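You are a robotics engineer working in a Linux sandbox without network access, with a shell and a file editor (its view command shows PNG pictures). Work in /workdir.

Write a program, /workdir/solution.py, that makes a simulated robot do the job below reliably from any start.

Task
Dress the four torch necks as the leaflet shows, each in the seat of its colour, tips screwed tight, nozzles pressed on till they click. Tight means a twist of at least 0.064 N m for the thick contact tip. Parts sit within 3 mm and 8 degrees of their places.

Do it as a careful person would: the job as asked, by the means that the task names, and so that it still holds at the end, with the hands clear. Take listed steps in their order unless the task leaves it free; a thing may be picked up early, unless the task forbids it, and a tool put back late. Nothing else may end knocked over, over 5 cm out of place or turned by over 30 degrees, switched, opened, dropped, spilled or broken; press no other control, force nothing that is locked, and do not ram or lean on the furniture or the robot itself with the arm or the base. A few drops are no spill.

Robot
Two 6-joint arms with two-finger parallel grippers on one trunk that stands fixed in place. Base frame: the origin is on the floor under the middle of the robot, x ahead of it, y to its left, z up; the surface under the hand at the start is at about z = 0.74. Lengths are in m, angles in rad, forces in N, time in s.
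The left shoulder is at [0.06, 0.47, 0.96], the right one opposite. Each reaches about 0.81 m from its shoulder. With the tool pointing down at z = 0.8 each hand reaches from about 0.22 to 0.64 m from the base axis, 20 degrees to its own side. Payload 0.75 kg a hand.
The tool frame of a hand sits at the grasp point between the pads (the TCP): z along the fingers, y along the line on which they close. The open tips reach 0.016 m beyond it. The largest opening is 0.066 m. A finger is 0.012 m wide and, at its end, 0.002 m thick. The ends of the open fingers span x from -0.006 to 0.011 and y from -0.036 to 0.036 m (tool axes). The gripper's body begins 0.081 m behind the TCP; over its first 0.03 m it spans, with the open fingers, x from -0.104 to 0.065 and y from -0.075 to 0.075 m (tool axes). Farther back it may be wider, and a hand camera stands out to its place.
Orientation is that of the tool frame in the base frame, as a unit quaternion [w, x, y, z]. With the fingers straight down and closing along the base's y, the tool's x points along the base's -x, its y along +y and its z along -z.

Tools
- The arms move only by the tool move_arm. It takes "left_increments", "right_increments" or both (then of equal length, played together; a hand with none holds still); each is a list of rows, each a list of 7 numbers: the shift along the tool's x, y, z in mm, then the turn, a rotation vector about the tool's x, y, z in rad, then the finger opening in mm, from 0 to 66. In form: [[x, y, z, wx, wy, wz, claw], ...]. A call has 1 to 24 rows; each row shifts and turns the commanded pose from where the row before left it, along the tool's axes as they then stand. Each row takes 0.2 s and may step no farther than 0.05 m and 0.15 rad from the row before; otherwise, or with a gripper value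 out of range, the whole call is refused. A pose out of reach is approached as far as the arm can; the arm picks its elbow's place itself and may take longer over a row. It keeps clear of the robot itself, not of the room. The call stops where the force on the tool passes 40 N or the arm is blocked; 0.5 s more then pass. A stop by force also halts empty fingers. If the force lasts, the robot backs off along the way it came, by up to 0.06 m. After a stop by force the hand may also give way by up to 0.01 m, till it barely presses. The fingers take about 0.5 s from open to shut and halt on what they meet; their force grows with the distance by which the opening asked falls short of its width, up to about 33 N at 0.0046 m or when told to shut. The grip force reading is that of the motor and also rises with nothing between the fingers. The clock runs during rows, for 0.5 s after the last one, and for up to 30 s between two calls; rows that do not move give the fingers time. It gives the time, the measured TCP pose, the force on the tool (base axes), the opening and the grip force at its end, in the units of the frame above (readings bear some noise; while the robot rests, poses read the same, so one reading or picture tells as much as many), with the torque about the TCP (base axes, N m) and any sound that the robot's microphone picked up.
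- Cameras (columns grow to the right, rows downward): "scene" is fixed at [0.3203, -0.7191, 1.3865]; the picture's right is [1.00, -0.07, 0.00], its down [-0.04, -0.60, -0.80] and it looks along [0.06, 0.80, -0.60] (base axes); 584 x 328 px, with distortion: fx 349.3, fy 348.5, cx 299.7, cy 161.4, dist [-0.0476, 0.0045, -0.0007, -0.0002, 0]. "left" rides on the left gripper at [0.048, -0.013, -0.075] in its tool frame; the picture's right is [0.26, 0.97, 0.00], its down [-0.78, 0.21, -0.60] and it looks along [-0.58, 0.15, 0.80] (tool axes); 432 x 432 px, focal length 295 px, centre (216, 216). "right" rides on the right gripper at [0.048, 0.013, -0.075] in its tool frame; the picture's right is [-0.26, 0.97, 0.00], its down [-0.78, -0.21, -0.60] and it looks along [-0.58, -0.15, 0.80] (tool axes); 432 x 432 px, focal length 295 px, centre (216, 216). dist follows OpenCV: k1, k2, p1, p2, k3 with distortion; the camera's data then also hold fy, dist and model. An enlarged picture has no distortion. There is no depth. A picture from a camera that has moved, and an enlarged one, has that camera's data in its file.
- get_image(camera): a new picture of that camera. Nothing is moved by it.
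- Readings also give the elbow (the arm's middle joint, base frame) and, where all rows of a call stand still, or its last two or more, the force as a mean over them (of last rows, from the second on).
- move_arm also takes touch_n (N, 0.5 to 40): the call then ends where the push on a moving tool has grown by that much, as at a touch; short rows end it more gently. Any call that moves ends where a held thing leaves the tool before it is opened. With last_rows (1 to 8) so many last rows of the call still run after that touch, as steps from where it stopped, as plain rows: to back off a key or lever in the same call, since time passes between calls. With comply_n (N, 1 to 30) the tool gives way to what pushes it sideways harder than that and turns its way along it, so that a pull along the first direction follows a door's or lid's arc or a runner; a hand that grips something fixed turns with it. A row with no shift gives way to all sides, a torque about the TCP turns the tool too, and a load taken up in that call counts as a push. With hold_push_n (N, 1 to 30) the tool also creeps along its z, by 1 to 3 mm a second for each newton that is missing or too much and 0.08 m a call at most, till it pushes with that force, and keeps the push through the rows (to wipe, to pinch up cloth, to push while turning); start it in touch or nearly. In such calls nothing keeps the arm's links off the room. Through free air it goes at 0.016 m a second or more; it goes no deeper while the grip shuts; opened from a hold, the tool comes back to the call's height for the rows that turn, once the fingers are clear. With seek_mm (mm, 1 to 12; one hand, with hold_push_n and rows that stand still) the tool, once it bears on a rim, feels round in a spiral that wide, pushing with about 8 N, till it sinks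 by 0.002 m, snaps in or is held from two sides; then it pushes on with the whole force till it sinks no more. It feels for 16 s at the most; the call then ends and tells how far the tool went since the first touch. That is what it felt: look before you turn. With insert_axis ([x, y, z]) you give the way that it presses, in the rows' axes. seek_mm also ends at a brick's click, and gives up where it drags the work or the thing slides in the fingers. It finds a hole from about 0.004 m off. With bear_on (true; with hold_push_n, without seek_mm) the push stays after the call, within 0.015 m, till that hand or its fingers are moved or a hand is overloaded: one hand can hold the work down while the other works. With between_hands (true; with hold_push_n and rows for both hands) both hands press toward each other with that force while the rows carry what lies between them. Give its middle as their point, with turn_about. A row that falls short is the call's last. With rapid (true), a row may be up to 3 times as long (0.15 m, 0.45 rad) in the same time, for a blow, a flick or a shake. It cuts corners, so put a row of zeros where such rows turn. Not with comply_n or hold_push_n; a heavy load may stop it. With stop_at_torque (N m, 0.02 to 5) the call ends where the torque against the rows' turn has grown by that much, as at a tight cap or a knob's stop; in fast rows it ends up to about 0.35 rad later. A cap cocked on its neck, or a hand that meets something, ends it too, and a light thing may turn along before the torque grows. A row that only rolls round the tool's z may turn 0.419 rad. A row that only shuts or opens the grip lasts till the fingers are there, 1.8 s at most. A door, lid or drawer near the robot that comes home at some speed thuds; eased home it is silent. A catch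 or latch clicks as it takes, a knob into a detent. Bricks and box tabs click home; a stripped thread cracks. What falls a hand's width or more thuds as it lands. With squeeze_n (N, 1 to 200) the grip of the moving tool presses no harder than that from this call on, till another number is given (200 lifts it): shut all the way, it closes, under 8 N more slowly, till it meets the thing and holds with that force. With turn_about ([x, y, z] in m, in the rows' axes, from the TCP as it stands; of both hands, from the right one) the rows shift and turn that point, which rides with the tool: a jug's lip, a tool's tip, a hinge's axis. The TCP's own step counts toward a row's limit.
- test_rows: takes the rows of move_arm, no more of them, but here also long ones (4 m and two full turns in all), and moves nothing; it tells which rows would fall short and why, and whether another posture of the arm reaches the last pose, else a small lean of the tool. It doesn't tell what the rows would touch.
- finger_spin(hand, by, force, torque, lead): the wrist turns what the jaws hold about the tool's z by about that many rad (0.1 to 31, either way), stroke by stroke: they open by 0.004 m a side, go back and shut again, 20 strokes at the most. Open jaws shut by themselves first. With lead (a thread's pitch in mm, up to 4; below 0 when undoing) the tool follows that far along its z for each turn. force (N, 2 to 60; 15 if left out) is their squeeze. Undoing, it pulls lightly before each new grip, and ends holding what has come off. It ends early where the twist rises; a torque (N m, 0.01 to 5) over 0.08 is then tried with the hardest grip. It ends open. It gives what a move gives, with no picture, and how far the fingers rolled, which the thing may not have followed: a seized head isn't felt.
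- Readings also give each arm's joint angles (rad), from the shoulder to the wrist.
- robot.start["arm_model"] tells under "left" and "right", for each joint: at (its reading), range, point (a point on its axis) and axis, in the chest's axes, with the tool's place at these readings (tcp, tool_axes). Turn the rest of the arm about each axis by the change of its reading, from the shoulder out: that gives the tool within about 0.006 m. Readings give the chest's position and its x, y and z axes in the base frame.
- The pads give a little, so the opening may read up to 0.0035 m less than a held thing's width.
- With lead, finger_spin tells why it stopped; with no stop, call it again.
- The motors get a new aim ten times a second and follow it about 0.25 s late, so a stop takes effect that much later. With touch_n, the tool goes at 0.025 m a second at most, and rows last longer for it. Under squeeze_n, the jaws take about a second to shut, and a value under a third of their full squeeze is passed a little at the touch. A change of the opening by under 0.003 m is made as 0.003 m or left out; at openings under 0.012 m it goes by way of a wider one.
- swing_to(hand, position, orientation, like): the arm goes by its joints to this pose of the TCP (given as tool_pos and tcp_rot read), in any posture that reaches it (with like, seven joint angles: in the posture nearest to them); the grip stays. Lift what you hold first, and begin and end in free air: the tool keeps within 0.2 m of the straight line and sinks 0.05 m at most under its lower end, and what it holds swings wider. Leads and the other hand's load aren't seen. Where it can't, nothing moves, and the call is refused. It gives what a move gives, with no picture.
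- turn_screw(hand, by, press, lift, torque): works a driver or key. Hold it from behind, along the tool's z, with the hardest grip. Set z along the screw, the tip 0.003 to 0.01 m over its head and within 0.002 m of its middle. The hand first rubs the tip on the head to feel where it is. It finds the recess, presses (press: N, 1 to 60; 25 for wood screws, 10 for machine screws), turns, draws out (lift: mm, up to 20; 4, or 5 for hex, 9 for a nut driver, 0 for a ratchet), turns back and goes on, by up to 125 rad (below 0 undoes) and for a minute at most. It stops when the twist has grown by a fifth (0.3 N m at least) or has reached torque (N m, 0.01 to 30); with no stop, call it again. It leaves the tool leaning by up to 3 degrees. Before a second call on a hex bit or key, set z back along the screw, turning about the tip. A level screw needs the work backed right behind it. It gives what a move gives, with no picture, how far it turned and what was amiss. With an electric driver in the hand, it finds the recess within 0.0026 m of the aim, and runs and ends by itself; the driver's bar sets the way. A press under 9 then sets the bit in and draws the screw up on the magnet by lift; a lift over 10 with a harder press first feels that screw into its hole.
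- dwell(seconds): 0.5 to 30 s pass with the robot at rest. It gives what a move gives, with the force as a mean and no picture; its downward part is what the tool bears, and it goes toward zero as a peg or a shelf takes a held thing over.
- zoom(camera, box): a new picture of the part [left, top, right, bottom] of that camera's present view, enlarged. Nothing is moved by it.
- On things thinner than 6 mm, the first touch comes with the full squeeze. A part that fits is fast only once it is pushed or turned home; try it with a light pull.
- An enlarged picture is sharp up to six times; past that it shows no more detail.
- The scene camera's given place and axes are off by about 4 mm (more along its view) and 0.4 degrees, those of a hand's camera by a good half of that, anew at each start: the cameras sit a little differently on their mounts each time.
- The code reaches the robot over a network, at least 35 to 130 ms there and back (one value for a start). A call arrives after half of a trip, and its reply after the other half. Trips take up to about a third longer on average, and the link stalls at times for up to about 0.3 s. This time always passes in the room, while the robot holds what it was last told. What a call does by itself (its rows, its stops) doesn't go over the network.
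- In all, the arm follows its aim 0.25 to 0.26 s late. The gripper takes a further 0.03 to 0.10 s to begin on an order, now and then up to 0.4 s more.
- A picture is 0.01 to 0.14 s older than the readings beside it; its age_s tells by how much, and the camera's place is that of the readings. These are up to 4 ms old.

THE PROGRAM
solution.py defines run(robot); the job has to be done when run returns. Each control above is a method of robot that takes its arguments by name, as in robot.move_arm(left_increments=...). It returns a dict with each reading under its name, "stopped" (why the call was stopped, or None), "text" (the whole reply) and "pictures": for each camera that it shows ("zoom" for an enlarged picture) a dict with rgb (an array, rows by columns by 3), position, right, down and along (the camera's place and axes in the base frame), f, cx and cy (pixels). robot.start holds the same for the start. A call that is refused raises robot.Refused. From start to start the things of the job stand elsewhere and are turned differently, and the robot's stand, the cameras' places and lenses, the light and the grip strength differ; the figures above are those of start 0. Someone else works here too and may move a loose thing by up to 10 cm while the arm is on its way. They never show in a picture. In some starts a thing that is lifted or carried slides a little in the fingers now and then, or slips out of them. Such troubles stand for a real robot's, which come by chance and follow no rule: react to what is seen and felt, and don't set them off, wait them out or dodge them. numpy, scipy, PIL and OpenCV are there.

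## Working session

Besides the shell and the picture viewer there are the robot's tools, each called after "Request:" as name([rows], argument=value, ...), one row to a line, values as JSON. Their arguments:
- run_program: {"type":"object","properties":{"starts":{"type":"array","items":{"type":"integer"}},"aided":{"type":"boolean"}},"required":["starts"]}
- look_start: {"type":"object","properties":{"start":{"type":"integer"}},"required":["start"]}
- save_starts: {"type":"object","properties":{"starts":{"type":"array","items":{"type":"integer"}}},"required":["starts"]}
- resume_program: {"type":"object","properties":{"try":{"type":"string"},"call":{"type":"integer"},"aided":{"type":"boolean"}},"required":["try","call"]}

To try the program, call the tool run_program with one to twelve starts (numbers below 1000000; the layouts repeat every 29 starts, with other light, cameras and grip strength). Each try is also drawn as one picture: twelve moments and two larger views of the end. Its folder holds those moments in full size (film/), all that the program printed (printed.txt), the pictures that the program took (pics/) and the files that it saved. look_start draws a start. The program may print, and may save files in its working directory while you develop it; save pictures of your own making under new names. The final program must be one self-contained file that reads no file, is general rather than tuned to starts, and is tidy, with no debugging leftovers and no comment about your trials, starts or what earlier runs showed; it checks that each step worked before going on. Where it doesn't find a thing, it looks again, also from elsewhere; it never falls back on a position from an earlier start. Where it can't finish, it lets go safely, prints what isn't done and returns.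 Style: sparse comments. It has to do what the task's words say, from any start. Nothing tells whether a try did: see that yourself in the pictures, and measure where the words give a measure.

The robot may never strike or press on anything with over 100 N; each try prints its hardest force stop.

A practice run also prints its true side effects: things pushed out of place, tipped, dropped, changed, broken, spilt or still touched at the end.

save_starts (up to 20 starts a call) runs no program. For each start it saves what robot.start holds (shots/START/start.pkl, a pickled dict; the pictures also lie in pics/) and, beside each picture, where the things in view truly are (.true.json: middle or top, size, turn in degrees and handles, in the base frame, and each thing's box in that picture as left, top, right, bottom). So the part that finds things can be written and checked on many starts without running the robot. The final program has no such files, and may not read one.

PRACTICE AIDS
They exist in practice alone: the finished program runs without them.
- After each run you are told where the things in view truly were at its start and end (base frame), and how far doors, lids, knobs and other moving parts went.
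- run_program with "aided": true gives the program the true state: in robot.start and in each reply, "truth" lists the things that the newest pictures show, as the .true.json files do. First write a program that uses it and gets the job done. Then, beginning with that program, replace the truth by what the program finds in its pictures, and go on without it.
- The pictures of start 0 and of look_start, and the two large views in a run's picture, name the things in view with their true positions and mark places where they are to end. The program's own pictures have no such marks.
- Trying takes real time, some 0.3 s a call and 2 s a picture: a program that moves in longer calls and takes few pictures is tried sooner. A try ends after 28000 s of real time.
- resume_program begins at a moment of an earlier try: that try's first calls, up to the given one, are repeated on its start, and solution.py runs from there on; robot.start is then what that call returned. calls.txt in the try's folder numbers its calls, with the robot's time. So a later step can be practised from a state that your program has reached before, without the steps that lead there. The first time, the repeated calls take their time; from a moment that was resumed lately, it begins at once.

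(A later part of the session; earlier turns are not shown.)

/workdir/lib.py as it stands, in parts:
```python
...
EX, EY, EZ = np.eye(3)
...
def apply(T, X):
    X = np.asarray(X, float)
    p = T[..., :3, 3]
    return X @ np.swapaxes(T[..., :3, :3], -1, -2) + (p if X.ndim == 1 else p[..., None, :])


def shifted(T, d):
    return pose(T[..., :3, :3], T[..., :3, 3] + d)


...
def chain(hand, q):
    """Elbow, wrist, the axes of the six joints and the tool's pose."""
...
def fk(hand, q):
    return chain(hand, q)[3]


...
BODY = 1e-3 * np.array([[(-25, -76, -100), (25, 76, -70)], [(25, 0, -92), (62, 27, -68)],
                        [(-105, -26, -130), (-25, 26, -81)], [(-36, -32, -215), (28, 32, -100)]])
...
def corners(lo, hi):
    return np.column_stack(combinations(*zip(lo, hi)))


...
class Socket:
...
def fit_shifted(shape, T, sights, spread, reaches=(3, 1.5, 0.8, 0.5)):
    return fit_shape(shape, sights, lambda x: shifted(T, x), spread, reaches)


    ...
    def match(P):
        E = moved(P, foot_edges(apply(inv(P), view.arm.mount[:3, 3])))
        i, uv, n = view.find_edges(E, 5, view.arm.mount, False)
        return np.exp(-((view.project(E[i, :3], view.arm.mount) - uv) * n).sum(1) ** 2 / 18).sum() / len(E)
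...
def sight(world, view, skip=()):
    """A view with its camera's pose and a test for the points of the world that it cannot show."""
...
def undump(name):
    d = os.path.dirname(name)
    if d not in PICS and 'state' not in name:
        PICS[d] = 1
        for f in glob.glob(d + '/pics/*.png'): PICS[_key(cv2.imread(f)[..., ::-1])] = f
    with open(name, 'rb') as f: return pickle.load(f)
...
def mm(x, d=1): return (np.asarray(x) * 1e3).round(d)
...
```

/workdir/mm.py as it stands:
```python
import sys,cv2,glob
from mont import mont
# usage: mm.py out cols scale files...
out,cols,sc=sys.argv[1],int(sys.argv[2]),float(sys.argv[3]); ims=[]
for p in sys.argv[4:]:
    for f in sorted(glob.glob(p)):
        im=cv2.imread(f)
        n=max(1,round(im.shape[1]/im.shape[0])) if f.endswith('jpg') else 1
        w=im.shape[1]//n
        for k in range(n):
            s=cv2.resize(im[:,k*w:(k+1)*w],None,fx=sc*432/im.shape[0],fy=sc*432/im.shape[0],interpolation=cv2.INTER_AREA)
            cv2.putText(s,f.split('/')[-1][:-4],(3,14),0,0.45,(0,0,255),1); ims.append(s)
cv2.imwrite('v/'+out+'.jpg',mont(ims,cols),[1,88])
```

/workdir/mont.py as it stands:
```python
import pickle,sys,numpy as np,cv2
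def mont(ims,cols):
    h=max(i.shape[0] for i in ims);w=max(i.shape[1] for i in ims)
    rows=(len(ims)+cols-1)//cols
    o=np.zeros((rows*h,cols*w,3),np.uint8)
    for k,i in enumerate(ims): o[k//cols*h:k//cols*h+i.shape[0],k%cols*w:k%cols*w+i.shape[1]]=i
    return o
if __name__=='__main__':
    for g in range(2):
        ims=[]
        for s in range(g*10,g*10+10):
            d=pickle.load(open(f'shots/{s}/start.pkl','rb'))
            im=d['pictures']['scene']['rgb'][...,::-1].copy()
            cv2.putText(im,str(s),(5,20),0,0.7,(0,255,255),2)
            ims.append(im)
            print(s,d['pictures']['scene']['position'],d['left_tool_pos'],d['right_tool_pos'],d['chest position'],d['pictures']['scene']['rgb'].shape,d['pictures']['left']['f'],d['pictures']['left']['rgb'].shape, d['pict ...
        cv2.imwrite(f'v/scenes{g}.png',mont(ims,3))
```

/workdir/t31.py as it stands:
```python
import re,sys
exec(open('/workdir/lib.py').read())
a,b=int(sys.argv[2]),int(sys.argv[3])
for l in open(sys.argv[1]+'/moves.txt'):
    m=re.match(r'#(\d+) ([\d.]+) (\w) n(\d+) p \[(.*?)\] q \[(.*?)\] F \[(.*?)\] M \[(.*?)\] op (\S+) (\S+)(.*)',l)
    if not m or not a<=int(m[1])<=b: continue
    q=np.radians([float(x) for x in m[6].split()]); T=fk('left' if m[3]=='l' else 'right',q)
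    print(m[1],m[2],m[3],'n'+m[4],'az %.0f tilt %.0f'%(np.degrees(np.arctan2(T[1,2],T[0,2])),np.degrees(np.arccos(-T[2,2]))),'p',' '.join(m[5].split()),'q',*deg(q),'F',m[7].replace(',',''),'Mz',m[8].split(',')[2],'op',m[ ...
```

View /workdir/v/a.jpg

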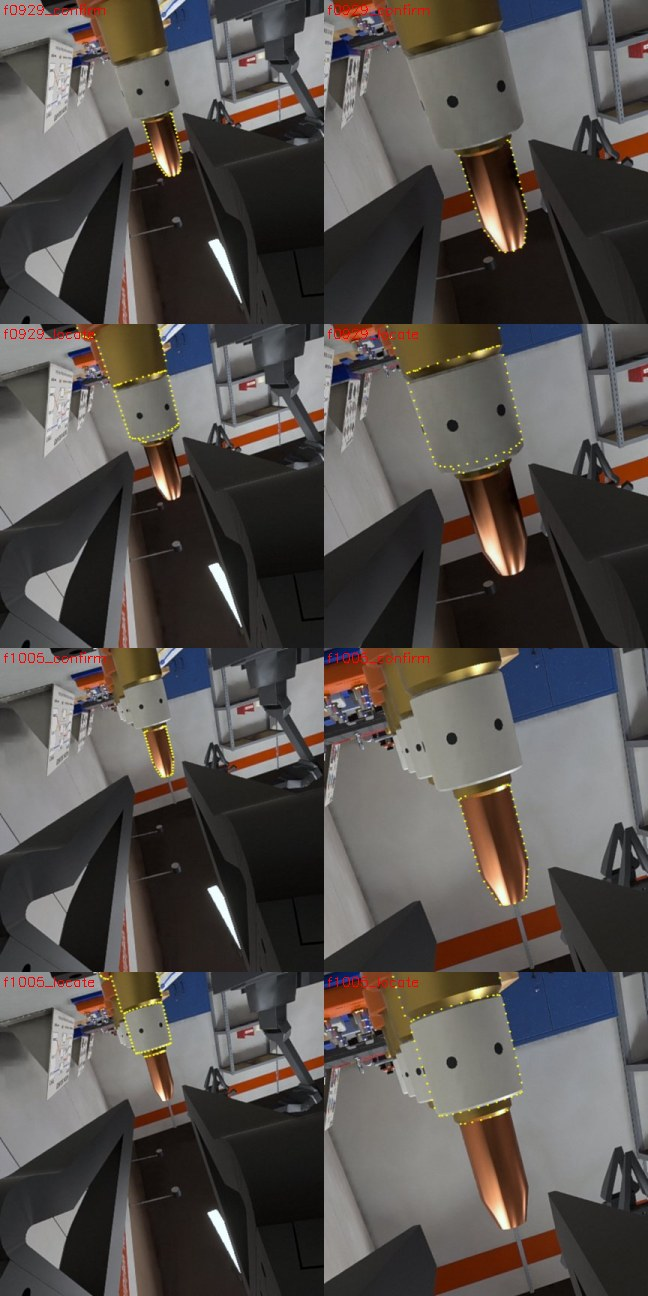

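```bash
cd /workdir && cat > t54.py <<'E'
exec(open('off.py').read())
import collections
rows=[]
for d in sorted(glob.glob('runs/038_*')):
    fs=sorted(glob.glob(d+'/f*_locate.pkl'))
    n=0;out=[]
    for f in fs:
        shape,T,views,w=undump(f)
        if shape is Socket or not hasattr(shape,'parts'): continue
        st=min(w.seats+w.pockets,key=lambda s:np.linalg.norm(s.T[:3,3]-T[:3,3]))
        stack=w.stack(st)[:len(shape.parts)]
        sights=[sight(w,v,stack) for v in views]
        a=fit_shifted(shape,st.T,sights,[0.001,0.001,0.0005])
        bs=[fit_shifted(shape,shifted(st.T,z*EZ),sights,[0.0012,0.0012,0.0007]) for z in (0,-0.002,0.002)]
        b=max(bs,key=support)
        rows.append((a[1],b[1],*(mm(b[0][:3,3]-st.T[:3,3]))))
        n+=1
        if np.abs(a[0]-b[0]).max()>0.0007: out.append('  %s %d %.2f %s -> %.2f %s'%(f[-16:-11],len(shape.parts),a[1],mm(a[0][:3,3]-st.T[:3,3]),b[1],mm(b[0][:3,3]-st.T[:3,3])))
    print(d,n,len(out)); print('\n'.join(out[:7]))
R=np.array(rows); print(np.percentile(R,[1,5,25,50,75,95,99],axis=0))
E
time python t54.py
```

```text
runs/038_start0 86 4
  f0341 1 0.71 [ 0.4  0.4 -0. ] -> 0.71 [0.1 0.2 0.7]
  f1232 3 0.80 [-0.9 -0.1  0.3] -> 0.88 [0.1 0.4 0.4]
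  f1530 3 0.73 [-1.   0.2  0.2] -> 0.77 [0.3 1.2 0.7]
  f1913 4 0.95 [ 0.2 -0.4  0. ] -> 0.98 [ 0.6 -1.1 -0.6]
runs/038_start1 59 5
  f1168 3 0.70 [0.  0.2 0.2] -> 0.63 [ 0.1  0.2 -2.7]
  f1212 3 0.54 [-0.4  0.   0.6] -> 0.60 [-0.4 -0.1 -3. ]
  f1238 3 0.57 [-0.3 -1.1  0.6] -> 0.64 [-0.2 -0.1 -3. ]
  f1330 3 0.82 [0.  0.4 0.2] -> 0.88 [-0.2  1.4  0.3]
  f1599 4 0.81 [ 1.1 -0.4  0.9] -> 0.83 [ 1.8 -0.1 -0.2]
runs/038_start12 44 16
  f0368 1 0.78 [ 0.2 -0.5 -0. ] -> 0.84 [-0.2 -0.3  0.7]
  f0745 3 0.39 [-0.9 -1.2  0.1] -> 0.70 [-1.5  1.3  1.6]
  f0783 3 0.54 [-0.6  0.1 -0.1] -> 0.67 [-0.9  1.8  1.8]
  f0818 3 0.56 [-0.5  0.4 -0.2] -> 0.76 [-0.3 -0.4  1.3]
  f0852 3 0.47 [-0.6 -0.5  0.1] -> 0.70 [-1.4  3.   1.8]
  f0886 3 0.54 [-0.4  0.1 -0. ] -> 0.68 [-0.5  0.4  1.4]
  f0893 3 0.47 [-0.2 -1.  -0.1] -> 0.75 [-0.9  2.1  1.5]
runs/038_start13 61 4
  f0419 1 0.77 [-0.  -0.  -0.3] -> 0.82 [-0.4  0.1  0.4]
  f0589 2 0.75 [ 0.3 -0.  -0.3] -> 0.76 [ 0.5 -0.2 -1.1]
  f1055 3 0.75 [ 0.2 -0.1  0.2] -> 0.69 [-0.2  1.4  0.6]
  f1215 3 0.79 [-0.1 -0.2  0.4] -> 0.78 [ 1.8 -1.   0.6]
runs/038_start16 83 11
  f0334 1 0.74 [0.4 0.3 0.2] -> 0.78 [0.1 0.5 0.9]
  f0364 1 0.79 [ 0.8  0.3 -0.5] -> 0.79 [0.1 0.6 0.8]
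  f0745 3 0.47 [-1.1  0.5  0. ] -> 0.91 [ 1.9 -0.7  1.1]
  f0755 3 0.62 [-1.2  0.1  0.9] -> 0.88 [ 4.2 -2.1  1.5]
  f0766 3 0.52 [-0.6  0.6  0.2] -> 0.93 [ 2.4 -0.5  1.2]
  f0779 3 0.46 [-0.6 -0.2  0.1] -> 0.88 [ 2.2 -1.2  1.3]
  f0793 3 0.61 [-2.4  0.4  0.6] -> 0.86 [ 3.2 -1.9  1.2]
runs/038_start4 61 5
  f0457 1 0.79 [ 0.7  0.6 -0.3] -> 0.79 [0.2 0.4 0.7]
  f0905 3 0.72 [-0.4 -0.4  0.2] -> 0.67 [-0.5 -0.5 -2.7]
  f1085 3 0.79 [-0.6 -0.2  0.5] -> 0.78 [ 0.5 -1.   0.6]
  f1088 3 0.69 [-1.   0.2  0.3] -> 0.62 [-0.3 -0.3 -2.4]
  f1359 4 0.86 [ 0.2  0.  -0.2] -> 0.90 [-0.5  0.1  0.5]
runs/038_start5 65 6
  f0349 1 0.80 [ 0.3 -0.3 -0.3] -> 0.85 [-0.2 -0.1  0.7]
  f0504 1 0.69 [-0.6 -0.4 -0.2] -> 0.72 [-0.4 -0.7 -1.1]
  f0689 3 0.58 [-1.8  0.2  0.3] -> 0.86 [-0.4 -0.7  1.2]
  f0885 3 0.71 [-0.2  0.3  0.3] -> 0.69 [-0.5  1.3  0.7]
  f1044 3 0.73 [0.5 0.3 0.9] -> 0.81 [1.3 0.9 1. ]
  f1192 3 0.93 [-0.1  0.2  0.5] -> 0.94 [ 1.4 -0.5  0.7]
runs/038_start7 53 4
  f0581 1 0.80 [ 0.4  0.5 -0. ] -> 0.90 [-0.5  0.1  0.6]
  f0608 2 0.67 [ 0.7  0.8 -0.1] -> 0.71 [ 1.1  0.5 -1.3]
  f1064 3 0.85 [-0.8  0.4  0.5] -> 0.88 [0.8 1.4 0.7]
  f1483 4 0.92 [-0.1  0.5  0.6] -> 0.97 [ 0.3  1.7 -0.4]
[[ 0.47    0.604  -1.389  -1.089  -1.3   ]
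 [ 0.5886  0.6664 -0.9    -0.6    -0.5   ]
 [ 0.7476  0.7596 -0.4    -0.2     0.    ]
 [ 0.8182  0.8306 -0.1     0.2     0.3   ]
 [ 0.892   0.8999  0.3     0.5     0.7   ]
 [ 0.9753  0.9761  1.1     1.4     1.3   ]
 [ 1.      1.      1.8     2.3     1.6   ]]
real	3m2.877s
user	3m2.026s
sys	0m0.645s
```

```bash
cd /workdir && python mm.py a 2 0.75 runs/038_start1/f1212_locate.jpg runs/038_start4/f0905_locate.jpg runs/038_start16/f0755_locate.jpg runs/038_start16/f0779_locate.jpg; sed -n 1,108p src/shapes.py | cut -c1-170
```

```text
# The world frame has the base's heights, its origin under the middle of the rail and y along the rail.
TABLE = 0.74
RAIL_TOP = 0.7715
RAIL = np.array([(-0.035, -0.145, TABLE), (0.035, 0.145, RAIL_TOP)])
TIP_REST = np.array([(-0.1289, -0.0949, TABLE), (-0.1011, 0.0949, 0.7516)])
HOLDER = np.array([(-0.1997, 0.2176, TABLE), (0.0797, 0.2725, 0.7628)])
RAIL_LUGS = np.array([(-0.012, -0.167, TABLE), (0.012, 0.167, 0.749)])
NEIGHBOURS = [np.array([(-0.3, -1, TABLE), (0.6, -0.44, 0.88)]), np.array([(-0.3, 0.46, TABLE), (0.6, 1, 0.85)])]
WORK_AREA = np.array([(-0.279, -0.357), (0.29, 0.42)])
LEAFLET_WIDTH = 0.42
POCKETS = np.array([(0.07 * i - 0.165, 0.245, 0.7436) for i in range(4)])
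SEATS = np.array([(0, 0.072 * (1.5 - i), RAIL_TOP) for i in range(4)])
LABELS = SEATS + (-0.0254, 0, 0.0006)
FOOT = 0.0197


def fixture_edges(eye):
    E = [box_outline(*TIP_REST, eye, COLOURED, (6, 24, 3)), box_outline(*HOLDER, eye, DARK, (24, 6, 3), False),
         rect_edge((0, 0, RAIL_TOP), *RAIL[1, :2], ANY, 8, 20)]
    for i in range(4):
        E += [rect_edge(LABELS[i], 0.0076, 0.0201, DARK, 3, 7), rect_edge(LABELS[i], 0.0057, 0.0182, BRIGHT, 3, 7),
              rect_edge(SEATS[i], 0.0075, 0.0097, DARK, 4, 4),
              circle_edge(np.array((-0.115, 0.048 * (1.5 - i), TIP_REST[1, 2])), 0.004, DARK, 10)]
    return np.vstack(E)


class Shape:
    """A body of revolution about z, with the origin at its lower end. Sizes are given in mm.

    profile: corners (r, z, look of the face that follows), round the section with the body on the left;
    posts: cylinders (r, z0, z1) that enclose it; marks: circles (r, z, outward r, outward z, look) on its faces.
    """

    def __init__(self, name, profile, posts, marks=()):
        self.name = name
        self.corners = 1e-3 * np.array([p[:2] for p in profile], float)
        self.looks = [p[2] for p in profile]
        self.posts = 1e-3 * np.array(posts, float)
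        self.marks = marks
        self.radius, self.length = self.corners.max(0)
        d = np.roll(self.corners, -1, 0) - self.corners
        self.normals = np.column_stack([d[:, 1], -d[:, 0]]) / np.linalg.norm(d, axis=1)[:, None]
        section = np.zeros((int(self.length * 1e4) + 12, int(self.radius * 1e4) + 12), np.uint8)
        cv2.fillPoly(section, [np.round(self.corners * 1e4 + (0, 5)).astype(np.int32)], 1)
        self.section = cv2.erode(section, np.ones((5, 5), np.uint8))
        self.shell = np.vstack([circle_edge(z * EZ, r, 0, 12)[:, :3] for r, z0, z1 in self.posts
                                for z in np.linspace(z0, z1, int((z1 - z0) / 0.009) + 2)])

    def distance(self, P):
        rho, z = np.hypot(P[..., 0], P[..., 1]), P[..., 2]
        out = np.inf
        for r, z0, z1 in self.posts:
            a, b = rho - r, np.maximum(z0 - z, z - z1)
            out = np.minimum(out, np.hypot(np.maximum(a, 0), np.maximum(b, 0)) + np.minimum(np.maximum(a, b), 0))
        return out

    def covers(self, T, X, eye):
        P, e = apply(inv(T), X), apply(inv(T), eye)
        return np.any([behind_post(P, e, (0, 0), r + 0.0006, z0, z1) for r, z0, z1 in self.posts], 0)

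    def hides(self, X, eye):
        d = eye - X
        steps = np.arange(0.001, np.hypot(self.length, 2 * self.radius), 0.001)
        P = X[:, None] + steps[:, None] * (d / np.linalg.norm(d, axis=1)[:, None])[:, None]
        rows = np.clip(P[..., 2] * 1e4 + 5, 0, len(self.section) - 1).astype(int)
        cols = np.minimum(np.hypot(P[..., 0], P[..., 1]) * 1e4, self.section.shape[1] - 1).astype(int)
        return self.section[rows, cols].any(1)

    def edges(self, eye, pitch):
        """The outline and the marks as seen from eye, in the body's frame."""
        E, far, side = [np.zeros((0, 10))], max(np.hypot(eye[0], eye[1]), 1e-6), np.arctan2(eye[1], eye[0])

        def ring(r, z, out, look):
            C = circle_edge(z * EZ, r, look, max(8, int(2 * np.pi * r / pitch)))
            radial = C[:, 6:9].copy()
            C[:, 6:9] = out[0] * radial + out[1] * EZ
            return C, lambda n: ((n[0] * radial + n[1] * EZ) * (eye - C[:, :3])).sum(1) > 0

        for k, ((r, z), n, look) in enumerate(zip(self.corners, self.normals, self.looks)):
            (r1, z1), before = self.corners[(k + 1) % len(self.corners)], self.normals[k - 1]
            if look is not None and n[0] > 0.5 and z1 - z > 0.003:
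                c = (r - (eye[2] - z) * n[1] / n[0]) / far
                for a in (side - np.arccos(c), side + np.arccos(c)) if abs(c) < 0.97 else ():
                    e = rz(a)[:, 0]
                    E.append(line_edge(r * e + z * EZ, r1 * e + z1 * EZ, e, look, int((z1 - z) / pitch) + 1))
            if look is not None and r > 0.002 and before[0] * n[1] - before[1] * n[0] > 0.3:
                C, facing = ring(r, z, before + n, look)
                E.append(C[facing(before) != facing(n)])
        for r, z, dr, dz, look in self.marks:
            C, facing = ring(1e-3 * r, 1e-3 * z, (dr, dz), look)
            E.append(C[facing((abs(dz), abs(dr)))])
        E = np.vstack(E)
        return E[~self.hides(E[:, :3], eye)]


NECK = Shape("neck", [(0, 0, None), (7, 0, None), (7, 19.9, None), (14, 19.9, ANY), (14, 26.9, ANY), (12, 29, ANY),
                      (12, 79, None), (14, 79, ANY), (14, 85, ANY), (10.5, 85, WARM), (10.5, 110.5, WARM),
                      (9, 112, WARM), (6.72, 112, WARM), (6.72, 133, WARM), (5.7, 134, WARM), (0, 134, None)],
             [(11, 0, 20), (14, 20, 28), (12, 28, 79), (14, 79, 85), (10.5, 85, 112), (6.8, 112, 134)],
             [(10.5, 85.1, 0, -1, WARM), (5.7, 134, 1, 0, ANY), (4.8, 134, -1, 0, ANY), (14, 26.9, 1, 0, ANY),
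              (12, 29.1, 0, -1, COLOURED)])
RING = Shape("ring", [(11.8, 0, WARM), (14.5, 0, WARM), (15, 0.5, WARM), (15, 9.5, WARM), (14.5, 10, WARM),
                      (11.8, 10, None), (11, 9.2, WARM), (11, 0.8, WARM)], [(15, 0, 10)])
DIFFUSER = Shape("diffuser", [(8, 0, ANY), (9.7, 0, ANY), (10.1, 0.4, ANY), (10.1, 18.7, BRIGHT), (9.7, 19.1, BRIGHT),
                              (8, 19.1, None), (7.2, 18.3, BRIGHT), (7.2, 0.8, None)], [(10.1, 0, 19)],
                 [(10.1, 18.75, 1, 0, BRIGHT), (7.4, 18.5, -1, 0, BRIGHT)])
```

View /workdir/v/a.jpg

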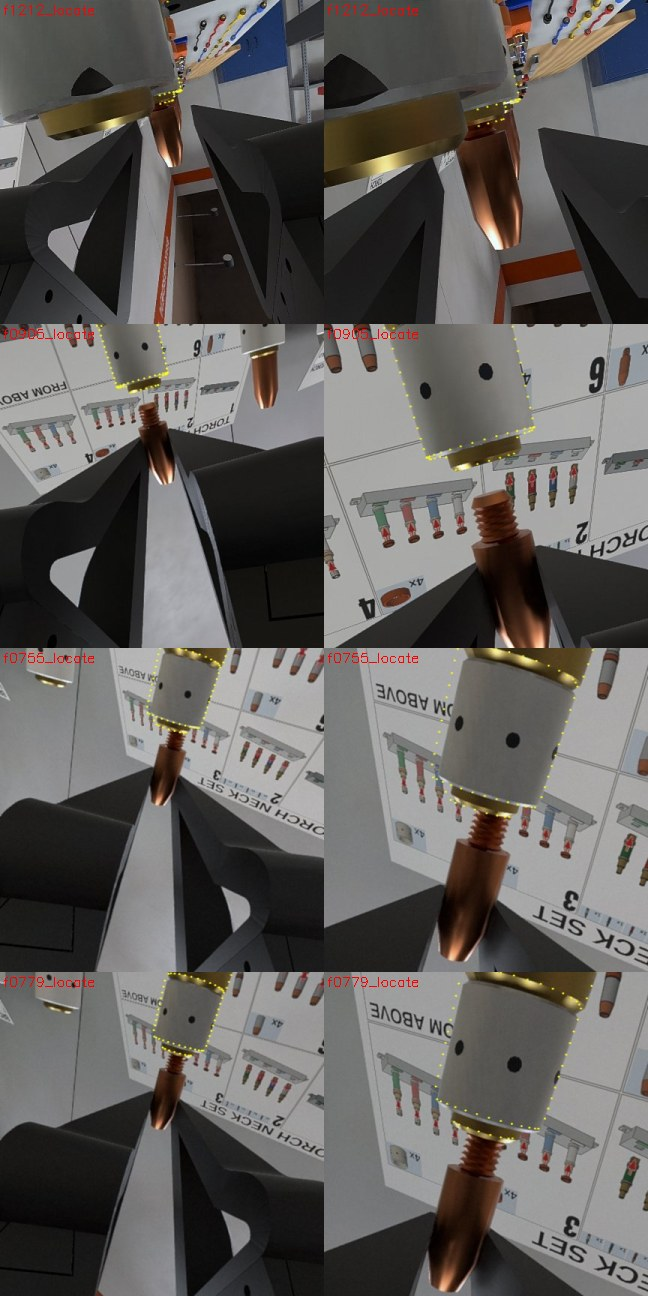

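```bash
cd /workdir && python t31.py runs/038_start0 940 953 | cut -c1-150; echo; python t31.py runs/038_start0 1855 1866 | cut -c1-150; echo;  python t31.py runs/038_start5 529 538 | cut -c1-150; grep -n "^ *94[4-8]\b" runs/038_start0/calls.txt | cut -c1-300; grep -E "^#(94[0-9]|95[0-3]|185[0-9]|186[0-4]) .*TAKE" runs/038_start0/notes.txt; grep -E "^#5[23][0-9] .*TAKE" runs/038_start5/notes.txt
```

```text
940 1167.2 l n5 az 43 tilt 16 p -225.7 18.6 804.8 q -66 42 77 16 67 62 F 0.8 0.0 -3.5 Mz  -0.1 op 0.0338 0.0   
941 1169.7 l n10 az 111 tilt 18 p -212.2 24.1 865.5 q -60 48 54 3 96 14 F -4.8 7.6 0.0 Mz  -0.03 op 0.0657 0.1   
943 1173.9 l n16 az -46 tilt 2 p -248.5 448.1 1049.2 q 1 -28 119 -1 88 1 F 2.8 0.1 0.7 Mz  -0.05 op 0.0657 0.0   
944 1179.2 r n24 az 33 tilt 56 p -109.6 -48.9 911. q 58 24 105 86 -20 75 F -2.1 -4.6 1.7 Mz  0.07 op 0.0471 0.0   
945 1180.8 r n6 az 38 tilt 42 p -217. -0.8 805.2 q 70 35 102 104 -22 92 F -1.2 -5.3 3.0 Mz  0.07 op 0.0471 0.1   
946 1181.5 r n2 az 38 tilt 42 p -216.9 -0.7 805.2 q 70 35 102 104 -22 92 F -2.1 -4.3 2.6 Mz  0.06 op 0.0471 0.1   
947 1182.4 r n2 az 38 tilt 42 p -216.9 -0.5 805.3 q 70 35 102 104 -22 92 F -1.0 -5.1 2.9 Mz  0.08 op 0.0471 0.0   
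948 1183.2 r n2 az 38 tilt 42 p -216.9 -0.4 805.3 q 70 35 102 104 -22 92 F -1.2 -3.4 3.2 Mz  0.1 op 0.0471 0.0   
949 1184.0 r n2 az 38 tilt 42 p -216.9 -0.4 804.9 q 70 35 102 104 -22 92 F -1.1 -4.2 2.2 Mz  0.03 op 0.0471 0.0   
950 1184.8 r n2 az 38 tilt 42 p -216.9 -0.3 804.9 q 70 35 102 104 -22 92 F -1.6 -5.0 2.5 Mz  0.09 op 0.0471 0.1   
951 1185.6 r n2 az 38 tilt 42 p -216.8 -0.1 805. q 70 35 101 104 -22 92 F -0.2 -3.0 2.0 Mz  0.05 op 0.0471 0.2   
952 1186.3 r n2 az 38 tilt 42 p -216.8 0. 805. q 70 35 101 104 -22 92 F -1.1 -3.5 2.3 Mz  0.09 op 0.0471 0.1   
953 1189.5 r n24 az 52 tilt 79 p -59.7 62.7 1202.9 q 54 28 54 175 -19 -53 F 0.2 0.8 -2.7 Mz  0.0 op 0.0471 0.1   

1855 2879.9 r n4 az 18 tilt 79 p -43.7 -47.9 891.5 q 58 40 97 55 -49 -38 F 4.2 5.5 -3.7 Mz  0.11 op 0.0418 0.0   
1858 2886.5 r n24 az 24 tilt 41 p -199.3 -303.5 820.7 q 42 6 154 31 -22 156 F 1.5 2.2 0.4 Mz  0.04 op 0.0547 0.1   
1859 2887.2 r n1 az 24 tilt 41 p -199.4 -303.6 820.6 q 42 6 154 31 -22 156 F 0.9 1.1 0.6 Mz  0.06 op 0.0547 0.1   
1860 2888.0 r n2 az 25 tilt 41 p -199.5 -303.7 820.6 q 41 6 154 30 -22 156 F 0.6 2.0 1.3 Mz  0.03 op 0.0547 0.0   
1861 2888.8 r n2 az 25 tilt 41 p -199.6 -303.7 820.5 q 42 6 154 30 -22 156 F 1.2 1.4 0.9 Mz  0.04 op 0.0547 0.0   
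1862 2889.5 r n2 az 25 tilt 41 p -199.7 -303.8 820.5 q 42 6 154 30 -22 156 F 0.4 1.0 1.0 Mz  0.03 op 0.0547 0.0   
1863 2891.2 r n11 az 35 tilt 33 p -182.8 -287.6 824. q 36 6 144 8 -3 175 F -1.8 -0.1 -1.4 Mz  0.23 op 0.0547 0.1   
1864 2893.8 r n10 az 60 tilt 14 p -189.5 -309.5 803.6 q 29 11 134 17 25 164 F -4.1 -0.7 2.2 Mz  -0.05 op 0.0547 0.0   
1866 2895.3 r n2 az 61 tilt 13 p -189.4 -309.4 803.4 q 29 11 134 17 25 164 F -4.1 -1.7 0.8 Mz  0.0 op 0.0388 0.1  : 200 

529 748.8 l n2 az -64 tilt 17 p -2.1 -104.7 861.7 q -46 49 54 -6 62 19 F -1.1 0.3 0.2 Mz  -0.02 op 0.0432 0.1  : 200 
530 750.1 l n4 az -64 tilt 17 p -7.8 -91.4 902.2 q -46 43 56 -6 65 19 F 7.9 -8.3 -0.5 Mz  0.01 op 0.0432 0.0   
533 755.5 l n21 az -71 tilt 56 p -226.9 4.4 838.9 q -58 16 147 18 -40 -6 F 0.4 -0.9 1.9 Mz  0.01 op 0.0574 0.0   
534 756.3 l n3 az -72 tilt 56 p -227.5 4.3 838.3 q -58 16 147 19 -40 -6 F 0.4 0.4 2.4 Mz  -0.01 op 0.0574 0.1   
535 757.1 l n2 az -72 tilt 56 p -227.6 4.4 838.2 q -58 16 147 19 -40 -6 F -0.5 0.1 1.5 Mz  -0.01 op 0.0574 0.0   
536 757.9 l n3 az -72 tilt 56 p -227.7 4.5 838.1 q -58 16 147 18 -40 -6 F 0.1 -1.2 1.4 Mz  -0.01 op 0.0574 0.1   
537 763.5 l n24 az -161 tilt 15 p -182.7 -7.7 825.2 q -50 29 98 -17 60 115 F -3.6 3.9 0.7 Mz  0.05 op 0.0574 0.1   
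538 765.1 l n5 az 178 tilt 28 p -204.1 -1.8 793.9 q -49 38 92 -21 71 129 F -2.6 3.9 2.2 Mz  -0.03 op 0.0574 0.1   
944:944 1179.2 s move_arm
945:945 1180.8 s move_arm
946:946 1181.5 s move_arm
947:947 1182.4 s move_arm
948:948 1183.2 s move_arm
#942 1170 TAKE diffuser [-212.   32.  750.] right cost 0.0 tilt 40 az 40 op 27 skew 0.0 q [ 71  44  94 108 -21  95]
#948 1183 TAKE diffuser [-212.   32.  750.] right cost 0.0 tilt 40 az 40 op 27 skew 0.0 q [ 71  44  94 108 -21  95]
#952 1186 TAKE diffuser [-212.   32.  750.] left cost 0.0 tilt 30 az 50 op 27 skew 0.0 q [-70  55  66  28  78  56]
#1857 2880 TAKE nozzle [-187. -307.  754.] right cost 0.0 tilt 35 az 22 op 35 skew 0.0 q [ 39  22 148  23 -27 162]
#1862 2890 TAKE nozzle [-187. -307.  754.] right cost 0.0 tilt 12 az 60 op 35 skew 0.0 q [ 30  20 133  20  18 160]
#532 750 TAKE ring [-228.  -18.  745.] left cost 0.0 tilt 50 az -70 op 37 skew 0.0 q [-59  32 139  18 -39  -7]
#536 758 TAKE ring [-228.  -18.  745.] left cost 0.0 tilt 30 az -170 op 37 skew 0.0 q [-52  42  93 -25  66 133]
```

```bash
cd /workdir && cat > t55.py <<'E'
exec(open('lib.py').read())
import re
W=[]
for f in glob.glob('runs/03[5-8]_*/moves.txt'):
    for l in open(f):
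        m=re.match(r'#(\d+) ([\d.]+) (\w) n(\d+) p \[(.*?)\] q \[(.*?)\]',l)
        if not m: continue
        q=np.radians([float(x) for x in m[6].split()]); h='left' if m[3]=='l' else 'right'
        e,w,_,T=chain(h,q); W.append((*w,*np.degrees(q)))
W=np.array(W)
for z0 in np.arange(0.8,1.12,0.02):
    s=W[(W[:,2]>z0)&(W[:,2]<z0+.02)]
    if len(s): k=s[:,0].argmin(); print('%.2f n%d'%(z0,len(s)),s[k,:3].round(3),s[k,3:].round(), 'p1 %.3f'%np.percentile(s[:,0],1))
for h,g,a in (('right',[73,37,101,109,-22,95],[70,35,101,104,-22,92]),('right',[41,11,154,32,-22,155],[41,6,154,30,-22,156]),('left',[-58,24,146,20,-39,-8],[-58,16,147,18,-40,-6])):
    print(chain(h,np.radians(g))[1],chain(h,np.radians(a))[1])
E
python t55.py; ls runs/038_start5/film | head -3
```

```text
0.80 n6 [0.323 0.188 0.806] [-47.  54. 105.  -8. -92.   1.] p1 0.329
0.82 n16 [0.354 0.166 0.838] [-46.  52.  98.  -8. -81.   2.] p1 0.354
0.84 n8 [0.354 0.165 0.849] [-46.  50.  99.  -8. -81.   2.] p1 0.355
0.86 n149 [ 0.255 -0.206  0.869] [ 54.  39. 123.  32. -78.  -6.] p1 0.267
0.88 n679 [0.186 0.274 0.895] [-57.  29. 144.  -3. -58.  -3.] p1 0.194
0.90 n571 [0.173 0.294 0.909] [-57.  25. 150.  -3. -60.  -4.] p1 0.187
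0.92 n3715 [ 0.186 -0.005  0.926] [ -75.   48.   82. -100.  -61.  -51.] p1 0.206
0.94 n2312 [0.172 0.128 0.959] [-72.  26. 118. -95. -24.  60.] p1 0.204
0.96 n2336 [0.17  0.086 0.98 ] [ 79.  56.  52. 113. -76.  78.] p1 0.214
0.98 n972 [0.173 0.087 0.995] [ 78.  55.  51. -55.  85. -51.] p1 0.197
1.00 n493 [ 0.174 -0.071  1.014] [ 74.  26. 104. -72.  45.  11.] p1 0.187
1.02 n644 [0.171 0.183 1.033] [-69.   8. 128.  66.  34. -28.] p1 0.222
1.04 n466 [0.207 0.005 1.052] [ 73.  35.  78. -16.  82. -45.] p1 0.224
1.06 n689 [0.191 0.495 1.069] [ 11. -32. 158. -29.  41. -83.] p1 0.263
1.08 n443 [0.219 0.261 1.08 ] [ -53.   -6.  134.   -9.   31. -143.] p1 0.278
1.10 n373 [0.22  0.378 1.11 ] [-30. -26. 145.  32.  64.  86.] p1 0.234
1.12 n94 [0.195 0.14  1.125] [-68.   5. 110.  50.  46. -98.] p1 0.246
[ 0.1854 -0.0599  0.9408] [ 0.2068 -0.0667  0.9558]
[ 0.2059 -0.3432  0.9534] [ 0.2058 -0.3433  0.9702]
[0.1811 0.2762 0.9144] [0.1806 0.277  0.9451]
00_0s.png
01_51s.png
02_103s.png
```

```bash
cd /workdir && cat > t55.py <<'E'
exec(open('lib.py').read())
import re
C=np.vstack([corners(lo,hi) for lo,hi in BODY])
def pts(h,q): return apply(fk(h,q),C*(1,1 if h=='right' else -1,1))
W=[]
for f in glob.glob('runs/03[5-8]_*/moves.txt'):
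    for l in open(f):
        m=re.match(r'#(\d+) ([\d.]+) (\w) n(\d+) p \[(.*?)\] q \[(.*?)\]',l)
        if not m: continue
        q=np.radians([float(x) for x in m[6].split()]); h='left' if m[3]=='l' else 'right'
        W.append(pts(h,q))
W=np.vstack(W)
for z0 in np.arange(0.74,1.02,0.02):
    s=W[(W[:,2]>z0)&(W[:,2]<z0+.02)]
    if len(s): print('%.2f'%z0,[s[(abs(s[:,1])>a)&(abs(s[:,1])<b)][:,0].min(initial=9).round(3).item() for a,b in ((0,.15),(.15,.3),(.3,.6))])
for h,g,a in (('right',[73,37,101,109,-22,95],[70,35,101,104,-22,92]),('right',[41,11,154,32,-22,155],[41,6,154,30,-22,156]),('left',[-58,24,146,20,-39,-8],[-58,16,147,18,-40,-6])):
    for q in (g,a):
        P=pts(h,np.radians(q)); k=np.argsort(P[:,0]+0.5*P[:,2])[:2]; print(P[k].round(3).tolist(),k//8)
E
python t55.py; python -c "
from PIL import Image; im=Image.open('/workdir/runs/038_start5/film/00_0s.png'); print(im.size); im.convert('RGB').save('/workdir/v/a.jpg')"
```

```text
0.74 [0.313, 0.229, 0.264]
0.76 [0.195, 0.21, 0.248]
0.78 [0.195, 0.198, 0.21]
0.80 [0.161, 0.179, 0.197]
0.82 [0.157, 0.165, 0.177]
0.84 [0.155, 0.141, 0.17]
0.86 [0.134, 0.133, 0.161]
0.88 [0.129, 0.131, 0.146]
0.90 [0.136, 0.141, 0.146]
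0.92 [0.129, 0.142, 0.158]
0.94 [0.128, 0.136, 0.148]
0.96 [0.121, 0.158, 0.156]
0.98 [0.133, 0.134, 0.154]
1.00 [0.141, 0.153, 0.156]
1.02 [0.156, 0.132, 0.189]
[[0.142, -0.066, 0.82], [0.167, -0.046, 0.782]] [2 2]
[[0.175, -0.076, 0.831], [0.202, -0.056, 0.796]] [2 2]
[[0.16, -0.356, 0.834], [0.187, -0.345, 0.794]] [2 2]
[[0.168, -0.349, 0.847], [0.197, -0.336, 0.81]] [2 2]
[[0.129, 0.175, 0.813], [0.123, 0.197, 0.833]] [0 0]
[[0.138, 0.164, 0.852], [0.13, 0.188, 0.869]] [0 0]
(640, 400)
```

View /workdir/v/a.jpg

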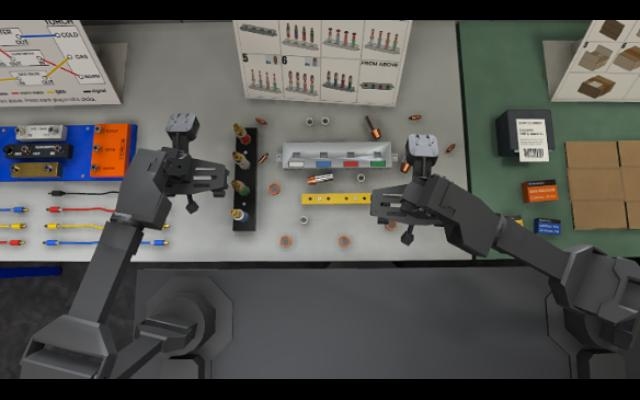

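```bash
cd /workdir && awk -F'[# ]' '$2>=575 && $2<=905' runs/038_start0/notes.txt | cut -c1-125 | awk 'NR<=32 || /SETBACK|PUT|TAKE|SETDOWN|letgo|SURVEY|UNSEEN|confirm/'; ls runs/038_start0/f06[0-2]*jpg
```

```text
#576 714   table diffuser 0.57/201 [ 0.1  1.7 -0. ]
#587 726   width 18.6
#588 726   hand diffuser 0.11/126 [  -3.7   -0.6    2.4   17.6 -105.   -18.9] 
#588 726 PUT diffuser the red seat right az 300 q [ 51  40  76 -53  29  70]
#592 732   hand diffuser 0.15/268 [  -1.4    0.    -0.5   12.  -215.8  -11.5] 
#592 732   locate target 0.74/329 [0.1 0.5 0.4]
#596 737   sink [ 1.  -0.2 -6.2] F [-4.1, -3.7, 2.0] op 0.0182
#600 739   hand diffuser 0.24/302 [  -3.3   -0.1    2.6  -17.8 -182.6   17.6] 
#600 739   locate target 0.76/272 [0.4 0.5 0.1]
#608 747   sink [-1.1 -0.9 -6. ] F [-4.1, -5.7, 2.9] op 0.0182
#612 750   hand diffuser 0.29/334 [  -2.4    1.2    1.3  -26.5 -246.    24.7] 
#612 750   locate target 0.80/212 [0.6 0.7 0.2]
#621 759   sink [-0.1  1.3 -4.5] F [-1.3, -1.9, 1.6] op 0.0182
#625 762   hand diffuser 0.22/294 [  -4.     0.2    3.7  -30.7 -169.6   30.9] 
#625 762   locate target 0.77/262 [ 0.2  1.  -0. ]
#634 771   sink [-0.8 -0.5 -6. ] F [-4.3, -5.8, 2.1] op 0.0182
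#638 774   hand diffuser 0.19/330 [  -1.7   -0.     0.1   22.1 -217.3  -21.1] 
#638 774   locate target 0.75/302 [0.4 0.7 0.2]
#647 783   sink [ 0.  -0.8 -4.9] F [-0.7, -1.0, 1.5] op 0.0182
#651 785   hand diffuser 0.17/316 [  -2.7    0.5    1.8   -3.7 -258.1    3.4] 
#651 785   locate target 0.77/306 [0.4 0.7 0.3]
#656 791   sink [-0.  -0.2 -5.4] F [-0.8, -1.6, 1.9] op 0.0182
#658 794 !! SETBACK the diffuser does not go onto the red seat < put next_part persist work run
#658 794 RECOVER
#659 794   hand diffuser 0.24/169 [  -1.     0.5   -1.4   18.3 -150.8  -18.8] 
#659 794 PUT diffuser the red seat right az 355 q [ 35  42  73  56  36 -79]
#663 799   hand diffuser 0.22/268 [  -0.2    1.1   -2.4   -4.4 -125.6    4.6] 
#663 799   locate target 0.70/329 [-0.1  0.7  0.4]
#667 803   sink [-0.9 -0.7 -5.3] F [-4.8, -3.7, 0.8] op 0.0182
#671 806   hand diffuser 0.20/326 [  -0.5   -0.    -1.5   33.1 -101.9  -35.6] 
#671 806   locate target 0.78/288 [-0.5  0.6  0.3]
#677 812   sink [-1.3 -0.6 -5.2] F [-3.3, -1.6, 1.5] op 0.0182
#722 853 !! SETBACK the diffuser does not go onto the red seat < put next_part persist work run
#723 853 PUT diffuser the red seat right az 5 q [ 33  46  65  55  47 -84]
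#791 916 !! SETBACK the diffuser does not go onto the red seat < put next_part persist work run
#792 916 SETDOWN diffuser
#800 928   letgo [-214. -112.  740.] err [-0.2 -1.1 -1.6] op 0.0182 clicks 0
#803 931 !! SETBACK the diffuser is not where it was seen < lose refit set_down next_part persist
#827 982   UNSEEN diffuser 0.16/188 proud 0.0 home False
#860 1037   UNSEEN diffuser 0.21/270 proud 0.0 home False
#860 1037 SURVEY [('n', -187, -307), ('n', 11, -278), ('n', -97, -267), ('n', -220, 116), ('t', -116, -149), ('t', -182, -173
#860 1037 !! SETBACK a diffuser is missing < fetch next_part persist work run
#882 1080   UNSEEN diffuser 0.30/274 proud 0.0 home False
runs/038_start0/f0600_hand.jpg
runs/038_start0/f0600_locate.jpg
runs/038_start0/f0612_hand.jpg
runs/038_start0/f0612_locate.jpg
runs/038_start0/f0625_hand.jpg
runs/038_start0/f0625_locate.jpg
```

```bash
cd /workdir && ls runs/038_start0/f05[7-9]*jpg runs/038_start0/f080*jpg; python t31.py runs/038_start0 577 588 | cut -c1-150; grep -E "^#57[0-9] .*TAKE|^#(8[89]|9[0-3])[0-9] .*(SURVEY|TAKE|SETDOWN)" runs/038_start0/notes.txt | cut -c1-250; python mm.py a 2 0.75 runs/038_start0/f0576_table*.jpg runs/038_start0/f0588_hand.jpg runs/038_start0/f0592_hand.jpg runs/038_start0/f0803_table*.jpg
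```

```text
runs/038_start0/f0574_confirm.jpg
runs/038_start0/f0574_locate.jpg
runs/038_start0/f0576_table57.jpg
runs/038_start0/f0588_hand.jpg
runs/038_start0/f0592_hand.jpg
runs/038_start0/f0592_locate.jpg
runs/038_start0/f0803_table14.jpg
577 715.2 r n2 az 80 tilt 51 p 60.1 -165.5 788.6 q 19 55 69 65 48 -105 F -7.4 -2.4 2.4 Mz  -0.07 op 0.027 0.1  : 200 
578 716.6 r n3 az 79 tilt 50 p 67.1 -146.6 774.4 q 21 59 64 64 47 -103 F -7.7 -3.4 3.0 Mz  0.06 op 0.027 0.0   
579 717.6 r n2 az 79 tilt 50 p 65.7 -147.4 771.9 q 21 59 65 64 47 -103 F 7.1 3.8 -3.9 Mz  -0.06 op 0.027 0.0   
580 718.5 r n2 az 79 tilt 50 p 66.2 -148.8 772.3 q 20 59 65 64 47 -103 F 1.4 0.7 -3.4 Mz  -0.05 op 0.027 0.0   
581 719.5 r n2 az 79 tilt 50 p 67.8 -148.2 774.9 q 20 59 64 64 47 -103 F -0.4 -0.4 -2.4 Mz  -0.04 op 0.027 0.0   
582 720.4 r n2 az 78 tilt 51 p 75.4 -141. 775.2 q 21 60 61 64 47 -102 F -6.2 -4.4 5.5 Mz  0.06 op 0.027 0.1   
583 721.4 r n2 az 78 tilt 52 p 74.7 -139.9 774.6 q 21 60 62 66 46 -102 F 1.4 -1.4 8.0 Mz  -0.05 op 0.027 0.1   
584 722.4 r n2 az 78 tilt 52 p 73.9 -139.7 774.3 q 21 60 62 66 47 -102 F -1.1 -3.5 12.0 Mz  -0.06 op 0.027 0.0   
585 723.3 r n2 az 80 tilt 51 p 63.9 -135.8 758.7 q 22 62 62 65 47 -102 F 1.1 -1.1 8.3 Mz  -0.05 op 0.0262 0.0   
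586 724.5 r n2 az 80 tilt 51 p 64.9 -136.5 758.6 q 22 62 62 65 47 -102 F 2.4 -0.7 7.5 Mz  0.06 op 0.0186 32.5  : 200 
587 726.0 r n5 az 81 tilt 49 p 60.6 -139. 786.7 q 22 57 64 61 48 -98 F 6.0 2.7 -4.0 Mz  -0.04 op 0.0186 33.3   
#574 710 TAKE diffuser [  70. -134.  750.] right cost 0.0 tilt 50 az 80 op 27 skew 0.0 q [  21   61   62   64   46 -102]
#911 1118 SURVEY [('n', 11, -278), ('n', -97, -267), ('n', -187, -307), ('n', -220, 116), ('t', -182, -174), ('t', -21, 174), ('t', -116, -149), ('t', -232, -43), ('d', -220, -106)] leaflet [175.  20.]
#914 1133 TAKE diffuser [-220. -107.  750.] left cost 0.0 tilt 12 az -30 op 27 skew 0.0 q [-69  62  47  10  64 103]
#927 1152 SETDOWN diffuser
```

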